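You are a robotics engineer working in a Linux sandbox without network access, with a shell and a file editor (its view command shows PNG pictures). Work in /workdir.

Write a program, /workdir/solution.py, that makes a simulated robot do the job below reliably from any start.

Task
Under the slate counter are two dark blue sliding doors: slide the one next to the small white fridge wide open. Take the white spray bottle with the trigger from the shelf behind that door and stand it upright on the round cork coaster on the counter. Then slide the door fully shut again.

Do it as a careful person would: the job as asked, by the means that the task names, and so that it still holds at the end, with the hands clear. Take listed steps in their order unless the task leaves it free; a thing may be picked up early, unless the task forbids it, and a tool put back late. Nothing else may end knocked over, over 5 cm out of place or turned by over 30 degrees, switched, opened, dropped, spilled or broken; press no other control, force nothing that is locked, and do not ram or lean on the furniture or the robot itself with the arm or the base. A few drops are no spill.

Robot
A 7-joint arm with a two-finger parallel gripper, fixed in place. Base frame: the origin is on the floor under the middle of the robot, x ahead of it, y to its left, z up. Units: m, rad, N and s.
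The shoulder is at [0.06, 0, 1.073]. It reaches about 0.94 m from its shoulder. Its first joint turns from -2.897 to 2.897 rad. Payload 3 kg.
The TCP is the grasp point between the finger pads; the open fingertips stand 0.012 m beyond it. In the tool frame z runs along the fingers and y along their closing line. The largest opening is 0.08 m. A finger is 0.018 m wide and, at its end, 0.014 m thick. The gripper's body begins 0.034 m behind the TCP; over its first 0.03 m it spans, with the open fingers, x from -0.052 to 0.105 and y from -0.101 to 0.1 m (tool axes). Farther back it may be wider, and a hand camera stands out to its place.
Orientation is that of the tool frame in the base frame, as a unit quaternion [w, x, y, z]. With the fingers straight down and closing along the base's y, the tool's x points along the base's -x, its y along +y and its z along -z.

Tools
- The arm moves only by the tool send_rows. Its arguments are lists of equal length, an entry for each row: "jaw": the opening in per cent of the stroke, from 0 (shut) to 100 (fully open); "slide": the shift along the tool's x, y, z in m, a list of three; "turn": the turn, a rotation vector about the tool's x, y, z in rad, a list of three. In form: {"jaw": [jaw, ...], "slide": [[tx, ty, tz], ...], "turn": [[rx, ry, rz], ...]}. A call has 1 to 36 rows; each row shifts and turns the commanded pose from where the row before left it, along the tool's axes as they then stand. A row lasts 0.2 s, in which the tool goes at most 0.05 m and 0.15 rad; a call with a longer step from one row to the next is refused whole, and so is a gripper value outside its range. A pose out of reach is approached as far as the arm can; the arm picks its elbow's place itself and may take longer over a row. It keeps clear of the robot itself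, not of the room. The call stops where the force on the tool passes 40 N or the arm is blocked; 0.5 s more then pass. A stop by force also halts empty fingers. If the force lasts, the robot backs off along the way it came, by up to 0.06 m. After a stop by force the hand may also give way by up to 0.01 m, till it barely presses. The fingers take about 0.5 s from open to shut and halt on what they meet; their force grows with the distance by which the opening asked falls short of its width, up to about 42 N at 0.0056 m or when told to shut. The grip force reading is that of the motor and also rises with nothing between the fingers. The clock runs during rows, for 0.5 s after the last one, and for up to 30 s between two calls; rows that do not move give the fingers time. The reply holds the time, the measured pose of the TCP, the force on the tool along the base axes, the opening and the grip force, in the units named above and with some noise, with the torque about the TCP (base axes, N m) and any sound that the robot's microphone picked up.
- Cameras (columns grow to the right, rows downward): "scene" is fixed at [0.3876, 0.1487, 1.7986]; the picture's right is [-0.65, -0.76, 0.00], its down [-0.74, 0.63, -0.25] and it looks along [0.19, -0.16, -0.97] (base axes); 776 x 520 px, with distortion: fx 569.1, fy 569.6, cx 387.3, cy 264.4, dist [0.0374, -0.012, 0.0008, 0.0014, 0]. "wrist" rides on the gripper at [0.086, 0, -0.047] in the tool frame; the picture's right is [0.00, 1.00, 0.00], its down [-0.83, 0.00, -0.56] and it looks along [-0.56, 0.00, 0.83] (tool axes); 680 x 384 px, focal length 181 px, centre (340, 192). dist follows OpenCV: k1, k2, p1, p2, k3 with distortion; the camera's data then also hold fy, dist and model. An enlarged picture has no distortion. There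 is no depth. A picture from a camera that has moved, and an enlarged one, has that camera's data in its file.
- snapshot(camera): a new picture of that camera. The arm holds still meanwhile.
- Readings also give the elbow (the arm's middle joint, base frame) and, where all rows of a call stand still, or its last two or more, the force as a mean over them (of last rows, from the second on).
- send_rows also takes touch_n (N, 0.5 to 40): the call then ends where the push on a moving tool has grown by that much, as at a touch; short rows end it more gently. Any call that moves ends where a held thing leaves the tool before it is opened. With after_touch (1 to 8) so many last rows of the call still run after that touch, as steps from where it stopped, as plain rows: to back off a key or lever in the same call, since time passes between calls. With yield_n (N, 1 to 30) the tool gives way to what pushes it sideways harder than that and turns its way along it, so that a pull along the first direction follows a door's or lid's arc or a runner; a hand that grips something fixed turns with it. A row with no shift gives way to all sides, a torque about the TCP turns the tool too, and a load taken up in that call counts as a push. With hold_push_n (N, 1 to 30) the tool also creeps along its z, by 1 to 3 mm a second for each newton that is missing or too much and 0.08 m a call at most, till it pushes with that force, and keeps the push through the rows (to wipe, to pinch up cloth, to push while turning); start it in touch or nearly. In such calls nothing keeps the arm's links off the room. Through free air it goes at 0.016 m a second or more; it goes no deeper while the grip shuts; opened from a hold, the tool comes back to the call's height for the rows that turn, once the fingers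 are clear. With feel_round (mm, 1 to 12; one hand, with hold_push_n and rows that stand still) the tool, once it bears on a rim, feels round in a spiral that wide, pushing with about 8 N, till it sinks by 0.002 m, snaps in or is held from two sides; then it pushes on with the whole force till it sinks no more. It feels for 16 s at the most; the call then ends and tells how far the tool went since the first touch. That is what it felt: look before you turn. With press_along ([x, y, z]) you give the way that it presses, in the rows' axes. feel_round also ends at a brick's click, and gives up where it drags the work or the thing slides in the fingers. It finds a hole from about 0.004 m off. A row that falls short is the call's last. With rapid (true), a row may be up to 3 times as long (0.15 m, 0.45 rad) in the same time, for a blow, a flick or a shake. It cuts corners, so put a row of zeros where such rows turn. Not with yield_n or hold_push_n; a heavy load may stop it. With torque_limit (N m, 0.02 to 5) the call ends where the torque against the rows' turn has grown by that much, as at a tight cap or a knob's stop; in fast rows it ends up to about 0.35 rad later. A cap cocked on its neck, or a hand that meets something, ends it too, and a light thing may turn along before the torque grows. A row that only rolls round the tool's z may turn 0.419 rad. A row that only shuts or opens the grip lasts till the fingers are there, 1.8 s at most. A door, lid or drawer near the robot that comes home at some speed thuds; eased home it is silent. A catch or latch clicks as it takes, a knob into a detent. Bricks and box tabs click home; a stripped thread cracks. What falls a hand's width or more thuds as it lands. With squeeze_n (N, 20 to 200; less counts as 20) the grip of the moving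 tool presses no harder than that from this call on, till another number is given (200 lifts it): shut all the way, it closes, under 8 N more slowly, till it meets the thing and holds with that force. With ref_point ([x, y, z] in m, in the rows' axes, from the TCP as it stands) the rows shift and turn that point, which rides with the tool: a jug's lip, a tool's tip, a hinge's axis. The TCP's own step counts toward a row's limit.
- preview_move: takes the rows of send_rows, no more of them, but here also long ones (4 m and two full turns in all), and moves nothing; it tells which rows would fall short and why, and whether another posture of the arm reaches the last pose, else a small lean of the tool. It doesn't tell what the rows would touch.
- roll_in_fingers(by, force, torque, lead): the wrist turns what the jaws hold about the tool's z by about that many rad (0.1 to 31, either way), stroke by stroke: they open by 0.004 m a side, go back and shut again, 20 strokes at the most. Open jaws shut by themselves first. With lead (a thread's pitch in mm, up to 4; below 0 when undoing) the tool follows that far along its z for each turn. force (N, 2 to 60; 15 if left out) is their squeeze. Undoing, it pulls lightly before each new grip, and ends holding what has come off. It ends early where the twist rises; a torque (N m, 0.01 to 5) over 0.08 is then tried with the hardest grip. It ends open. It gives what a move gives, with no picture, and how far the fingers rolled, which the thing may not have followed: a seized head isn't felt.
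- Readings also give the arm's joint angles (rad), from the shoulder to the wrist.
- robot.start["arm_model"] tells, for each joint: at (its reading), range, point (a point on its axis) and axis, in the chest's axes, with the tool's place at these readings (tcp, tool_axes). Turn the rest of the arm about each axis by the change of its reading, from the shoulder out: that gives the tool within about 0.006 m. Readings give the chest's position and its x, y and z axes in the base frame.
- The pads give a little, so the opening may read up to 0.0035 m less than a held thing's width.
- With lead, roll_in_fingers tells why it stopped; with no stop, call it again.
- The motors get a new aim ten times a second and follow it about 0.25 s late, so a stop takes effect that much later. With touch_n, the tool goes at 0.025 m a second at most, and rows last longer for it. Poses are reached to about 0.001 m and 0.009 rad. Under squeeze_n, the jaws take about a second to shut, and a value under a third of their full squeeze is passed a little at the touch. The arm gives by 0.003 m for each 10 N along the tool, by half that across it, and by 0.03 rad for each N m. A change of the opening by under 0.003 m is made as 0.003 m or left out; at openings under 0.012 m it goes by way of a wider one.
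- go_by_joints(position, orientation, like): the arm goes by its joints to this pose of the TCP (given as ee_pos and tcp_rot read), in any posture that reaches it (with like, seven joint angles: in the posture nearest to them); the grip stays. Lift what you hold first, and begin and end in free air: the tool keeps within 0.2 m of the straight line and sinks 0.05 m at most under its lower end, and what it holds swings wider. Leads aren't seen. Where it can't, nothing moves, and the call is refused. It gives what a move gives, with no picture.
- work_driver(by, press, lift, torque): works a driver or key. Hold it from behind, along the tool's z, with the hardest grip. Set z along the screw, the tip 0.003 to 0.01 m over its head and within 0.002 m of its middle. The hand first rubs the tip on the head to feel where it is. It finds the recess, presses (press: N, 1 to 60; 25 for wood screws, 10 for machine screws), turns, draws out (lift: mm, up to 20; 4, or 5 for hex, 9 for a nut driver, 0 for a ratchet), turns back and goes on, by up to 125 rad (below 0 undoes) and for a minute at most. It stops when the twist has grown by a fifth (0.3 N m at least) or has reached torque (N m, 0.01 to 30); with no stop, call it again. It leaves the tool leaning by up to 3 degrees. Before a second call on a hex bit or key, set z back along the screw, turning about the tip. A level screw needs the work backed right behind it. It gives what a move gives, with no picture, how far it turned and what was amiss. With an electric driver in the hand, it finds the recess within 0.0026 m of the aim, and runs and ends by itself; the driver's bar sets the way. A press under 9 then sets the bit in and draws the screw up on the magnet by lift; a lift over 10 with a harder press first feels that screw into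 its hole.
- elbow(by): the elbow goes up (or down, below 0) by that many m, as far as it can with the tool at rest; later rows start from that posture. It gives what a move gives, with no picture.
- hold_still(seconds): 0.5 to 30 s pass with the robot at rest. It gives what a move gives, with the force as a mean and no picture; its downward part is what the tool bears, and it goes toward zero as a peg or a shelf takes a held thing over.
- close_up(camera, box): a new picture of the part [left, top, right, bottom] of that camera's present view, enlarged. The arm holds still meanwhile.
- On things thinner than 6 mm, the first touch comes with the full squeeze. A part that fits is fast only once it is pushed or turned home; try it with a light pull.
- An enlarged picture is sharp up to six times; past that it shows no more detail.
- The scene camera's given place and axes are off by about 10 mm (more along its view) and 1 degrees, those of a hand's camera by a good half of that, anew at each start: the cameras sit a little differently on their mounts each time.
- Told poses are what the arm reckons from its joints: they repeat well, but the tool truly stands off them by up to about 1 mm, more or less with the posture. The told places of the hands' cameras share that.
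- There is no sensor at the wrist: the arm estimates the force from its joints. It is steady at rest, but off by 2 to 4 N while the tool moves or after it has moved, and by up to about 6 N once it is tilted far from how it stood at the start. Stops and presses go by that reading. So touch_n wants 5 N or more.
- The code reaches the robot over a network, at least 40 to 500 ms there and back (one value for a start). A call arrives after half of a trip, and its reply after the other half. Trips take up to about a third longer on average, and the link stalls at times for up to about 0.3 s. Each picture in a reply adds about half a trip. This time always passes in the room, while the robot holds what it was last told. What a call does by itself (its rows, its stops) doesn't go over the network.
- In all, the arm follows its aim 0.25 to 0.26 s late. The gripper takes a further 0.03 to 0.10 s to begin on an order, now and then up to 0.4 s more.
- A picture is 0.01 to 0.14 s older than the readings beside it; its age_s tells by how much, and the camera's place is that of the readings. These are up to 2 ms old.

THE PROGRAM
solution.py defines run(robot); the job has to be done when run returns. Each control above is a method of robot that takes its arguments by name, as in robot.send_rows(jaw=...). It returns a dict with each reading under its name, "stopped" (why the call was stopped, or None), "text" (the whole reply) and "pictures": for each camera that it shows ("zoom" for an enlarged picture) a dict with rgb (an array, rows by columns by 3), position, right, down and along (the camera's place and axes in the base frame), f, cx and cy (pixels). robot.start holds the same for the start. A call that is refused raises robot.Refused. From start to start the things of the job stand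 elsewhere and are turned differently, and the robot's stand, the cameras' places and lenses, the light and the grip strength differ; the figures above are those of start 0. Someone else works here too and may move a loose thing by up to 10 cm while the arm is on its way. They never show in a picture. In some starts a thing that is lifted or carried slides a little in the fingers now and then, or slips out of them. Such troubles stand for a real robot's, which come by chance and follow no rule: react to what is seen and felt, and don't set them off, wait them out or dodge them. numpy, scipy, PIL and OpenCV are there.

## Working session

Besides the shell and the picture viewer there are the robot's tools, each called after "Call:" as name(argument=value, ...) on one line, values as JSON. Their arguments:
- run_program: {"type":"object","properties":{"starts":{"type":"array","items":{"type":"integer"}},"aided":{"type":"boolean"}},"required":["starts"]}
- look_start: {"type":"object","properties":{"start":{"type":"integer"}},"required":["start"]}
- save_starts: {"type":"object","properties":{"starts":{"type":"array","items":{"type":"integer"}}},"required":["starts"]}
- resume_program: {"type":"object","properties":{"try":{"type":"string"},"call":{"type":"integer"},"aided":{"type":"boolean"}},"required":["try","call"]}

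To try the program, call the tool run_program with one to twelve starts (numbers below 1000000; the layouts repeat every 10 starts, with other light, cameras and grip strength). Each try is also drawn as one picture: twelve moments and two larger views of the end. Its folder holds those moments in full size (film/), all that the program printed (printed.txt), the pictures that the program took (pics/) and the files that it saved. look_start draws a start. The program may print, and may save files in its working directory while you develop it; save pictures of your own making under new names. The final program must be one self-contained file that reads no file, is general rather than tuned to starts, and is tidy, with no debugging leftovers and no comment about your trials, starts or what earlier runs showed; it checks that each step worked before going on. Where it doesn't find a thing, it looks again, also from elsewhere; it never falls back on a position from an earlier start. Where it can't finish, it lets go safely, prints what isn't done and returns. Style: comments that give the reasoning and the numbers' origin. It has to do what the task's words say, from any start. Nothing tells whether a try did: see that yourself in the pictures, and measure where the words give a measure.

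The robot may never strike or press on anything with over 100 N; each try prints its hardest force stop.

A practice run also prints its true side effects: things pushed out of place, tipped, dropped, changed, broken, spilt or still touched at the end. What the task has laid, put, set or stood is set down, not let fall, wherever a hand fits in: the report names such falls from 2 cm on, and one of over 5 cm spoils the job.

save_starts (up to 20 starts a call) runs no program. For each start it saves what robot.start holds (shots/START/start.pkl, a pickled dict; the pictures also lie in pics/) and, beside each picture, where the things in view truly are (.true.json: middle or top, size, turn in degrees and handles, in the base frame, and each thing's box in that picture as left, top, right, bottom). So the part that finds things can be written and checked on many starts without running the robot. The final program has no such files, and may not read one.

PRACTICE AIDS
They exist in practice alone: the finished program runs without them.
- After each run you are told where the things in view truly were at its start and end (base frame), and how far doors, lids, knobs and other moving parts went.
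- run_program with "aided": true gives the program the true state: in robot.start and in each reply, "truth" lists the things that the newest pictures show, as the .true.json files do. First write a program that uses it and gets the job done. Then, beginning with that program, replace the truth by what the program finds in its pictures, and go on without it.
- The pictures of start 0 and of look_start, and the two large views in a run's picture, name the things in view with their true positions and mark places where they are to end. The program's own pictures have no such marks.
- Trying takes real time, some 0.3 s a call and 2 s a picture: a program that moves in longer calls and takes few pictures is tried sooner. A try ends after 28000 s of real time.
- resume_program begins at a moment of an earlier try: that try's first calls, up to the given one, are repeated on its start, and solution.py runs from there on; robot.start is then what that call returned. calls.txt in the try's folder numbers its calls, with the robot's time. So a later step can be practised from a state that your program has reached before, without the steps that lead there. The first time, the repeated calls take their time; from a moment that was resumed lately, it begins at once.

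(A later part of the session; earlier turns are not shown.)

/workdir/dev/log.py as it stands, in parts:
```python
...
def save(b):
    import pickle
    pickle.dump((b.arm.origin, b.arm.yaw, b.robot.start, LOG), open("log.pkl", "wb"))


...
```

View /workdir/runs/046_start561203/film.png

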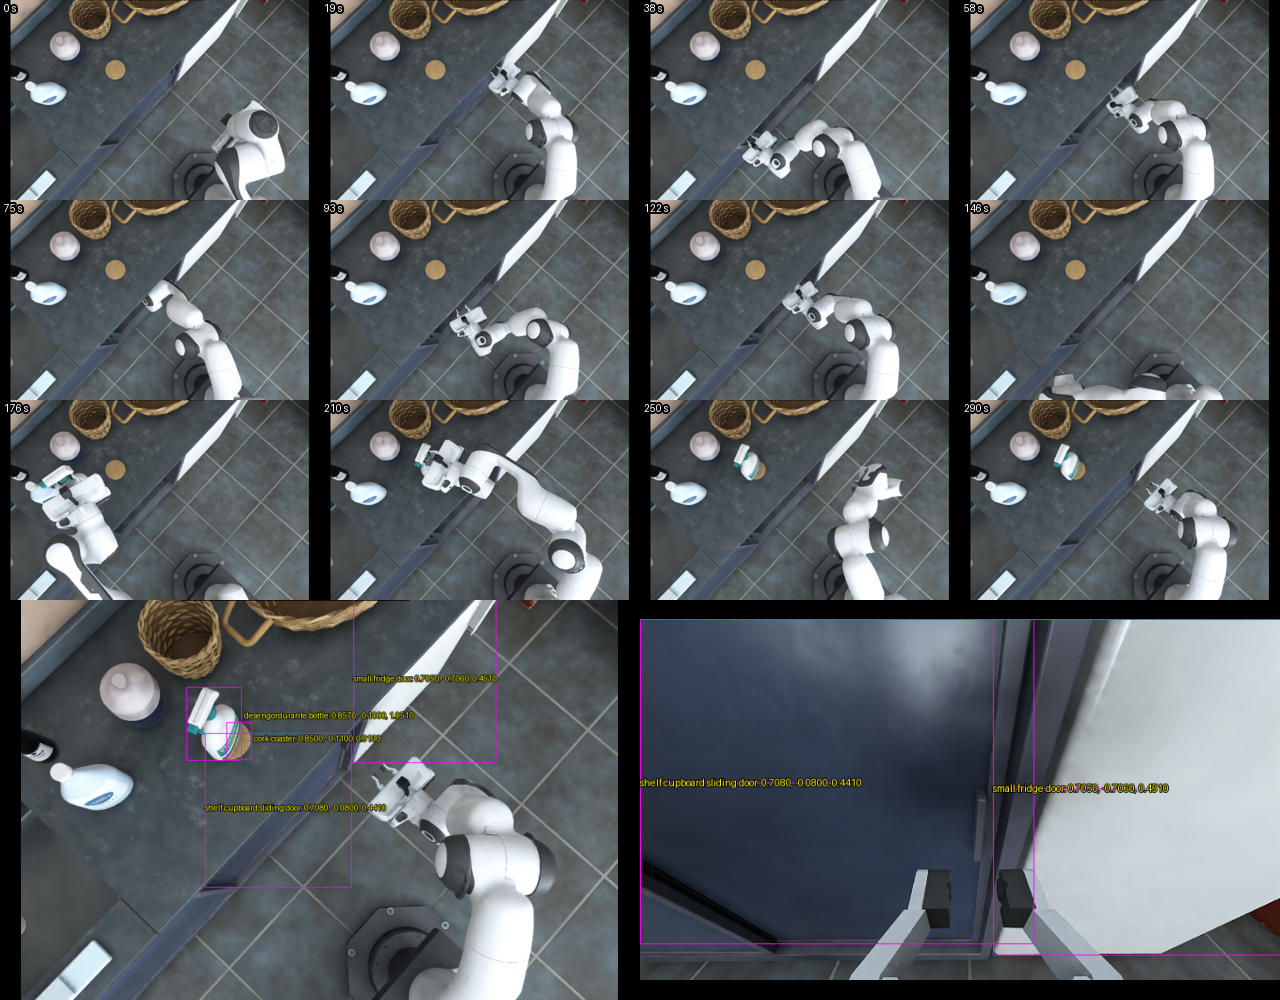

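Call:
run_program(starts=[352790,86411,499032,715653,23874,604195,981236,137457,258678,870999,543213,66328])

```text
start 352790: the program ran to its end; ended at 220 s after 133 calls; force stops 0; side effects: none; picture: runs/047_start352790/film.png
truly, at the start (base frame, m): shelf cupboard sliding door middle [0.658, 0.07, 0.441], slid to 0.0 (shut 0.0, open 0.54); cork coaster middle [0.733, 0.03, 0.913], turned 102.0 degrees
truly, at the end (base frame, m): shelf cupboard sliding door middle [0.658, 0.07, 0.441], slid to -0.0 (shut 0.0, open 0.54); desengordurante bottle middle [0.74, 0.039, 1.051], turned -106.0 degrees; cork coaster middle [0.733, 0.03, 0.913], turned 102.0 degrees; small fridge door middle [0.655, -0.556, 0.451], turned to 0.0 degrees (shut 0.0, open 112.0)
truly, parts that move: shelf cupboard sliding door slides from 0 (shut) to 540 (open) mm: 0 at the start, 0 to 540 on the way, -0 at the end; small fridge door turns from 0 (shut) to 112 (open) degrees: 0 at the start, 0 to 0 on the way, 0 at the end; sink cupboard sliding door slides from 0 (shut) to 540 (open) mm: 0 at the start, 0 to 0 on the way, 0 at the end; desengordurante bottle trigger turns from 0 (shut) to 20 (open) degrees: -0 at the start, -0 to -0 on the way, -0 at the end
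Done: the bottle stands on the coaster and the door is shut.

start 86411: the program ran to its end; ended at 235 s after 157 calls; force stops 0; side effects: none; picture: runs/047_start86411/film.png
truly, at the start (base frame, m): shelf cupboard sliding door middle [0.487, 0.303, 0.441], slid to 0.0 (shut 0.0, open 0.54); cork coaster middle [0.623, 0.392, 0.913], turned 115.0 degrees
truly, at the end (base frame, m): shelf cupboard sliding door middle [0.487, 0.303, 0.441], slid to -0.0 (shut 0.0, open 0.54); desengordurante bottle middle [0.63, 0.398, 1.051], turned -80.0 degrees; cork coaster middle [0.623, 0.392, 0.913], turned 115.0 degrees; small fridge door middle [0.927, -0.142, 0.451], turned to 0.0 degrees (shut 0.0, open 112.0)
truly, parts that move: shelf cupboard sliding door slides from 0 (shut) to 540 (open) mm: 0 at the start, 0 to 540 on the way, -0 at the end; small fridge door turns from 0 (shut) to 112 (open) degrees: 0 at the start, 0 to 0 on the way, 0 at the end; sink cupboard sliding door slides from 0 (shut) to 540 (open) mm: 0 at the start, 0 to 0 on the way, 0 at the end; desengordurante bottle trigger turns from 0 (shut) to 20 (open) degrees: -0 at the start, -0 to -0 on the way, -0 at the end
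Done: the bottle stands on the coaster and the door is shut.

start 499032: the program ran to its end; ended at 179 s after 120 calls; force stops 0; side effects: none; picture: runs/047_start499032/film.png
truly, at the start (base frame, m): shelf cupboard sliding door middle [0.657, -0.133, 0.441], slid to 0.0 (shut 0.0, open 0.54); cork coaster middle [0.767, -0.264, 0.913], turned -152.0 degrees; flour tub lid middle [0.453, -0.75, 1.137], turned -165.0 degrees; wide basket middle [0.474, -0.7, 0.985], turned -135.0 degrees
truly, at the end (base frame, m): shelf cupboard sliding door middle [0.657, -0.133, 0.441], slid to 0.0 (shut 0.0, open 0.54); desengordurante bottle middle [0.772, -0.268, 1.051], turned -130.0 degrees; cork coaster middle [0.766, -0.264, 0.913], turned -152.0 degrees
truly, parts that move: shelf cupboard sliding door slides from 0 (shut) to 540 (open) mm: 0 at the start, 0 to 540 on the way, 0 at the end; small fridge door turns from 0 (shut) to 112 (open) degrees: 0 at the start, 0 to 0 on the way, 0 at the end; sink cupboard sliding door slides from 0 (shut) to 540 (open) mm: 0 at the start, 0 to 0 on the way, 0 at the end; desengordurante bottle trigger turns from 0 (shut) to 20 (open) degrees: -0 at the start, -0 to -0 on the way, -0 at the end
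Done: the bottle stands on the coaster and the door is shut.

start 715653: the program ran to its end; ended at 272 s after 159 calls; force stops 0; side effects: none; picture: runs/047_start715653/film.png
truly, at the start (base frame, m): shelf cupboard sliding door middle [0.708, -0.08, 0.441], slid to 0.0 (shut 0.0, open 0.54); cork coaster middle [0.85, -0.11, 0.913], turned -1.0 degrees
truly, at the end (base frame, m): shelf cupboard sliding door middle [0.708, -0.08, 0.441], slid to 0.0 (shut 0.0, open 0.54); desengordurante bottle middle [0.86, -0.109, 1.051], turned -132.0 degrees; cork coaster middle [0.85, -0.11, 0.913], turned -2.0 degrees; small fridge door middle [0.705, -0.706, 0.451], turned to 0.0 degrees (shut 0.0, open 112.0)
truly, parts that move: shelf cupboard sliding door slides from 0 (shut) to 540 (open) mm: 0 at the start, 0 to 540 on the way, 0 at the end; small fridge door turns from 0 (shut) to 112 (open) degrees: 0 at the start, 0 to 0 on the way, 0 at the end; sink cupboard sliding door slides from 0 (shut) to 540 (open) mm: 0 at the start, 0 to 0 on the way, 0 at the end; desengordurante bottle trigger turns from 0 (shut) to 20 (open) degrees: -0 at the start, -0 to -0 on the way, -0 at the end
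Done: the bottle stands on the coaster and the door is shut.

start 23874: the program ran to its end; ended at 211 s after 132 calls; force stops 0; side effects: none; picture: runs/047_start23874/film.png
truly, at the start (base frame, m): shelf cupboard sliding door middle [0.658, 0.07, 0.441], slid to 0.0 (shut 0.0, open 0.54); cork coaster middle [0.774, 0.034, 0.913], turned 170.0 degrees
truly, at the end (base frame, m): shelf cupboard sliding door middle [0.658, 0.07, 0.441], slid to -0.0 (shut 0.0, open 0.54); desengordurante bottle middle [0.781, 0.036, 1.051], turned -106.0 degrees; cork coaster middle [0.774, 0.034, 0.913], turned 170.0 degrees; small fridge door middle [0.655, -0.556, 0.451], turned to 0.0 degrees (shut 0.0, open 112.0)
truly, parts that move: shelf cupboard sliding door slides from 0 (shut) to 540 (open) mm: 0 at the start, 0 to 540 on the way, -0 at the end; small fridge door turns from 0 (shut) to 112 (open) degrees: 0 at the start, 0 to 0 on the way, 0 at the end; sink cupboard sliding door slides from 0 (shut) to 540 (open) mm: 0 at the start, 0 to 0 on the way, 0 at the end; desengordurante bottle trigger turns from 0 (shut) to 20 (open) degrees: -0 at the start, -0 to -0 on the way, -0 at the end
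Done: the bottle stands on the coaster and the door is shut.

start 604195: the program ran to its end; ended at 276 s after 165 calls; force stops 0; side effects: none; picture: runs/047_start604195/film.png
truly, at the start (base frame, m): shelf cupboard sliding door middle [0.708, 0.02, 0.441], slid to 0.0 (shut 0.0, open 0.54); cork coaster middle [0.777, 0.018, 0.913], turned 123.0 degrees
truly, at the end (base frame, m): shelf cupboard sliding door middle [0.708, 0.02, 0.441], slid to 0.0001 (shut 0.0, open 0.54); desengordurante bottle middle [0.785, 0.017, 1.051], turned -140.0 degrees; cork coaster middle [0.777, 0.018, 0.913], turned 123.0 degrees
truly, parts that move: shelf cupboard sliding door slides from 0 (shut) to 540 (open) mm: 0 at the start, 0 to 540 on the way, 0.1 at the end; small fridge door turns from 0 (shut) to 112 (open) degrees: 0 at the start, 0 to 0 on the way, 0 at the end; sink cupboard sliding door slides from 0 (shut) to 540 (open) mm: 0 at the start, 0 to 0 on the way, 0 at the end; desengordurante bottle trigger turns from 0 (shut) to 20 (open) degrees: -0 at the start, -0 to -0 on the way, -0 at the end
Done: the bottle stands on the coaster and the door is shut.

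start 981236: the program ran to its end; ended at 256 s after 141 calls; force stops 0; side effects: none; picture: runs/047_start981236/film.png
truly, at the start (base frame, m): shelf cupboard sliding door middle [0.381, 0.551, 0.441], slid to 0.0 (shut 0.0, open 0.54); cork coaster middle [0.472, 0.641, 0.913], turned 113.0 degrees
truly, at the end (base frame, m): shelf cupboard sliding door middle [0.381, 0.551, 0.441], slid to 0.0 (shut 0.0, open 0.54); desengordurante bottle middle [0.471, 0.647, 1.051], turned -58.0 degrees; cork coaster middle [0.472, 0.641, 0.913], turned 113.0 degrees; small fridge door middle [0.821, 0.106, 0.451], turned to 0.0 degrees (shut 0.0, open 112.0)
truly, parts that move: shelf cupboard sliding door slides from 0 (shut) to 540 (open) mm: 0 at the start, 0 to 540 on the way, 0 at the end; small fridge door turns from 0 (shut) to 112 (open) degrees: 0 at the start, 0 to 0 on the way, 0 at the end; sink cupboard sliding door slides from 0 (shut) to 540 (open) mm: 0 at the start, 0 to 0 on the way, 0 at the end; desengordurante bottle trigger turns from 0 (shut) to 20 (open) degrees: -0 at the start, -0 to -0 on the way, -0 at the end
Done: the bottle stands on the coaster and the door is shut.

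start 137457: the program ran to its end; ended at 249 s after 138 calls; force stops 0; side effects: none; picture: runs/047_start137457/film.png
truly, at the start (base frame, m): shelf cupboard sliding door middle [0.658, 0.07, 0.441], slid to 0.0 (shut 0.0, open 0.54); cork coaster middle [0.81, 0.033, 0.913], turned 4.0 degrees
truly, at the end (base frame, m): shelf cupboard sliding door middle [0.658, 0.07, 0.441], slid to -0.0 (shut 0.0, open 0.54); desengordurante bottle middle [0.816, 0.041, 1.051], turned -108.0 degrees; cork coaster middle [0.81, 0.033, 0.913], turned 4.0 degrees; small fridge door middle [0.655, -0.556, 0.451], turned to 0.0 degrees (shut 0.0, open 112.0)
truly, parts that move: shelf cupboard sliding door slides from 0 (shut) to 540 (open) mm: 0 at the start, 0 to 540 on the way, -0 at the end; small fridge door turns from 0 (shut) to 112 (open) degrees: 0 at the start, 0 to 0 on the way, 0 at the end; sink cupboard sliding door slides from 0 (shut) to 540 (open) mm: 0 at the start, 0 to 0 on the way, 0 at the end; desengordurante bottle trigger turns from 0 (shut) to 20 (open) degrees: -0 at the start, -0 to -0 on the way, -0 at the end
Done: the bottle stands on the coaster and the door is shut.

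start 258678: the program ran to its end; ended at 271 s after 149 calls; force stops 0; side effects: none; picture: runs/047_start258678/film.png
truly, at the start (base frame, m): shelf cupboard sliding door middle [0.416, 0.445, 0.441], slid to 0.0 (shut 0.0, open 0.54); cork coaster middle [0.557, 0.539, 0.913], turned 98.0 degrees
truly, at the end (base frame, m): shelf cupboard sliding door middle [0.416, 0.445, 0.441], slid to 0.0 (shut 0.0, open 0.54); desengordurante bottle middle [0.557, 0.543, 1.051], turned -80.0 degrees; cork coaster middle [0.557, 0.539, 0.913], turned 98.0 degrees; small fridge door middle [0.856, 0.0, 0.451], turned to 0.0 degrees (shut 0.0, open 112.0)
truly, parts that move: shelf cupboard sliding door slides from 0 (shut) to 540 (open) mm: 0 at the start, 0 to 540 on the way, 0 at the end; small fridge door turns from 0 (shut) to 112 (open) degrees: 0 at the start, 0 to 0 on the way, 0 at the end; sink cupboard sliding door slides from 0 (shut) to 540 (open) mm: 0 at the start, 0 to 0 on the way, 0 at the end; desengordurante bottle trigger turns from 0 (shut) to 20 (open) degrees: -0 at the start, -0 to -0 on the way, -0 at the end; sink tap lever turns from 0 (shut) to 70 (open) degrees: 0 at the start, 0 to 0 on the way, 0 at the end
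Done: the bottle stands on the coaster and the door is shut.

start 870999: the program ran to its end; ended at 237 s after 139 calls; force stops 0; side effects: none; picture: runs/047_start870999/film.png
truly, at the start (base frame, m): shelf cupboard sliding door middle [0.658, 0.02, 0.441], slid to 0.0 (shut 0.0, open 0.54); cork coaster middle [0.829, -0.01, 0.913], turned -53.0 degrees
truly, at the end (base frame, m): shelf cupboard sliding door middle [0.658, 0.02, 0.441], slid to -0.0 (shut 0.0, open 0.54); desengordurante bottle middle [0.835, -0.008, 1.051], turned -110.0 degrees; cork coaster middle [0.829, -0.01, 0.913], turned -53.0 degrees
truly, parts that move: shelf cupboard sliding door slides from 0 (shut) to 540 (open) mm: 0 at the start, 0 to 540 on the way, -0 at the end; small fridge door turns from 0 (shut) to 112 (open) degrees: 0 at the start, 0 to 0 on the way, 0 at the end; sink cupboard sliding door slides from 0 (shut) to 540 (open) mm: 0 at the start, 0 to 0 on the way, 0 at the end; desengordurante bottle trigger turns from 0 (shut) to 20 (open) degrees: -0 at the start, -0 to -0 on the way, -0 at the end
Done: the bottle stands on the coaster and the door is shut.

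start 543213: the program ran to its end; ended at 240 s after 157 calls; force stops 0; side effects: none; picture: runs/047_start543213/film.png
truly, at the start (base frame, m): shelf cupboard sliding door middle [0.708, -0.08, 0.441], slid to 0.0 (shut 0.0, open 0.54); cork coaster middle [0.85, -0.11, 0.913], turned -1.0 degrees
truly, at the end (base frame, m): shelf cupboard sliding door middle [0.708, -0.08, 0.441], slid to -0.0 (shut 0.0, open 0.54); desengordurante bottle middle [0.86, -0.109, 1.051], turned -128.0 degrees; cork coaster middle [0.85, -0.11, 0.913], turned -2.0 degrees; small fridge door middle [0.705, -0.706, 0.451], turned to 0.0 degrees (shut 0.0, open 112.0)
truly, parts that move: shelf cupboard sliding door slides from 0 (shut) to 540 (open) mm: 0 at the start, 0 to 540 on the way, -0 at the end; small fridge door turns from 0 (shut) to 112 (open) degrees: 0 at the start, 0 to 0 on the way, 0 at the end; sink cupboard sliding door slides from 0 (shut) to 540 (open) mm: 0 at the start, 0 to 0 on the way, 0 at the end; desengordurante bottle trigger turns from 0 (shut) to 20 (open) degrees: -0 at the start, -0 to -0 on the way, -0 at the end
Done: the bottle stands on the coaster and the door is shut.

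start 66328: the program ran to its end; ended at 263 s after 157 calls; force stops 0; side effects: none; picture: runs/047_start66328/film.png
truly, at the start (base frame, m): shelf cupboard sliding door middle [0.416, 0.445, 0.441], slid to 0.0 (shut 0.0, open 0.54); cork coaster middle [0.557, 0.539, 0.913], turned 98.0 degrees; lid middle [0.424, 0.806, 1.143], turned -65.0 degrees
truly, at the end (base frame, m): shelf cupboard sliding door middle [0.416, 0.445, 0.441], slid to 0.0 (shut 0.0, open 0.54); desengordurante bottle middle [0.56, 0.543, 1.051], turned -65.0 degrees; cork coaster middle [0.557, 0.539, 0.913], turned 98.0 degrees; small fridge door middle [0.856, 0.0, 0.451], turned to 0.0 degrees (shut 0.0, open 112.0)
truly, parts that move: shelf cupboard sliding door slides from 0 (shut) to 540 (open) mm: 0 at the start, 0 to 540 on the way, 0 at the end; small fridge door turns from 0 (shut) to 112 (open) degrees: 0 at the start, 0 to 0 on the way, 0 at the end; sink cupboard sliding door slides from 0 (shut) to 540 (open) mm: 0 at the start, 0 to 0 on the way, 0 at the end; desengordurante bottle trigger turns from 0 (shut) to 20 (open) degrees: -0 at the start, -0 to -0 on the way, -0 at the end
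Done: the bottle stands on the coaster and the door is shut.
```

```bash
cd /workdir; md5sum solution.py fin/final.py; md5sum runs/04[567]_*/solution.py | cut -d' ' -f1 | sort | uniq -c; cat runs/04[567]_*/printed.txt | sort | uniq -c
python - <<'E'
import glob
from PIL import Image, ImageDraw
ds = sorted(glob.glob('runs/047_*'))
sheet = Image.new('RGB', (4*400, 3*270))
for i, d in enumerate(ds):
    f = sorted(glob.glob(d + '/film/*'))
    im = Image.open(d + '/film.png').crop((20, 600, 620, 1000)).resize((400, 270))
    ImageDraw.Draw(im).text((4, 4), d.split('_')[-1], fill='yellow')
    sheet.paste(im, (400*(i % 4), 270*(i // 4)))
sheet.save('ends_047.png')
E
```

```text
b506d4102fe6ae4ec7871b5f9d485f10  solution.py
b506d4102fe6ae4ec7871b5f9d485f10  fin/final.py
     36 b506d4102fe6ae4ec7871b5f9d485f10
     36 Done: the bottle stands on the coaster and the door is shut.
```

View /workdir/runs/047_start66328/film.png

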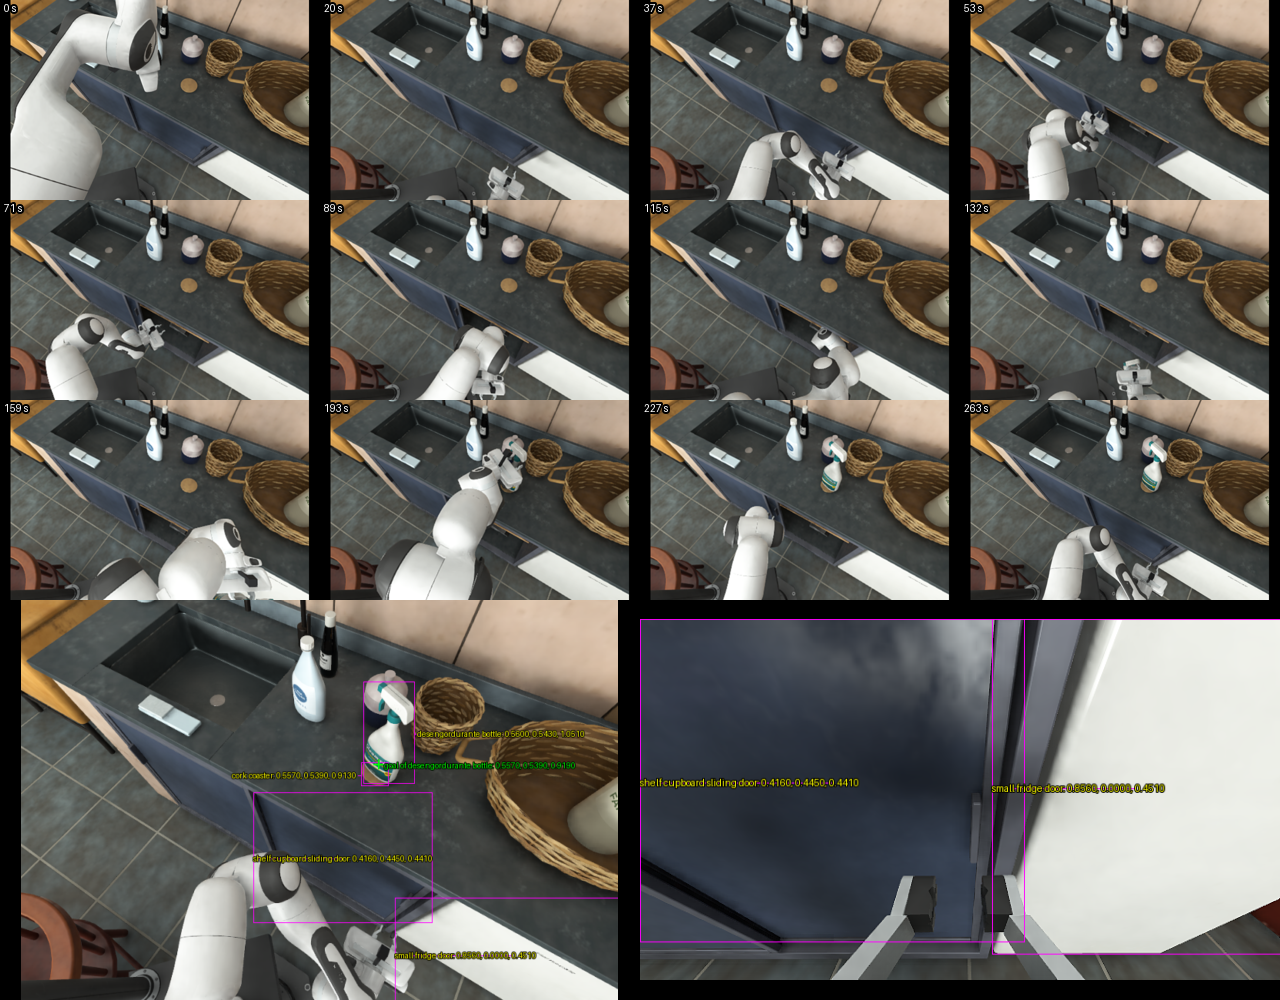

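View /workdir/ends_047.png

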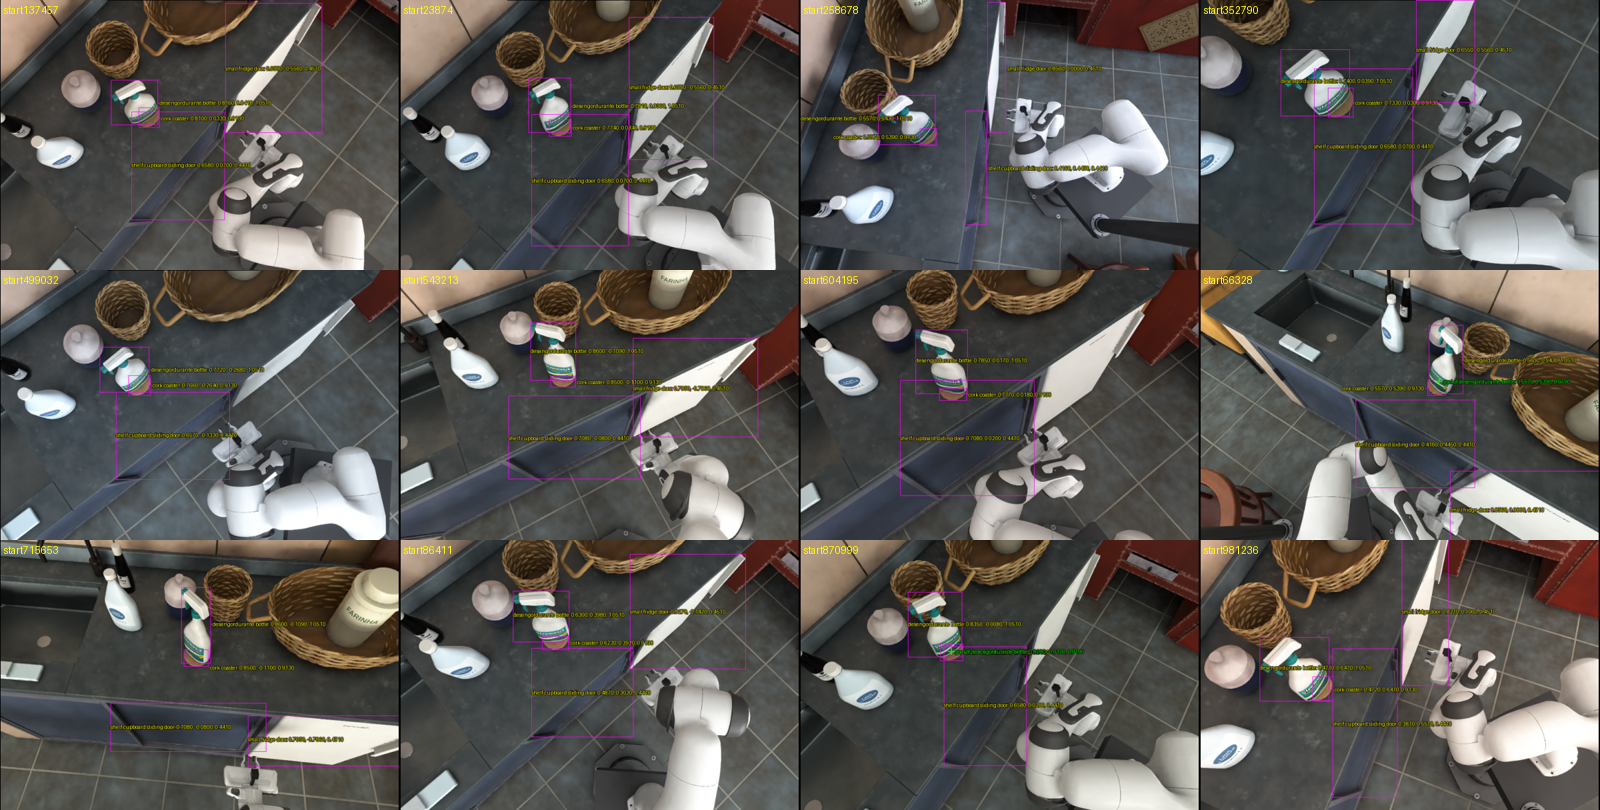

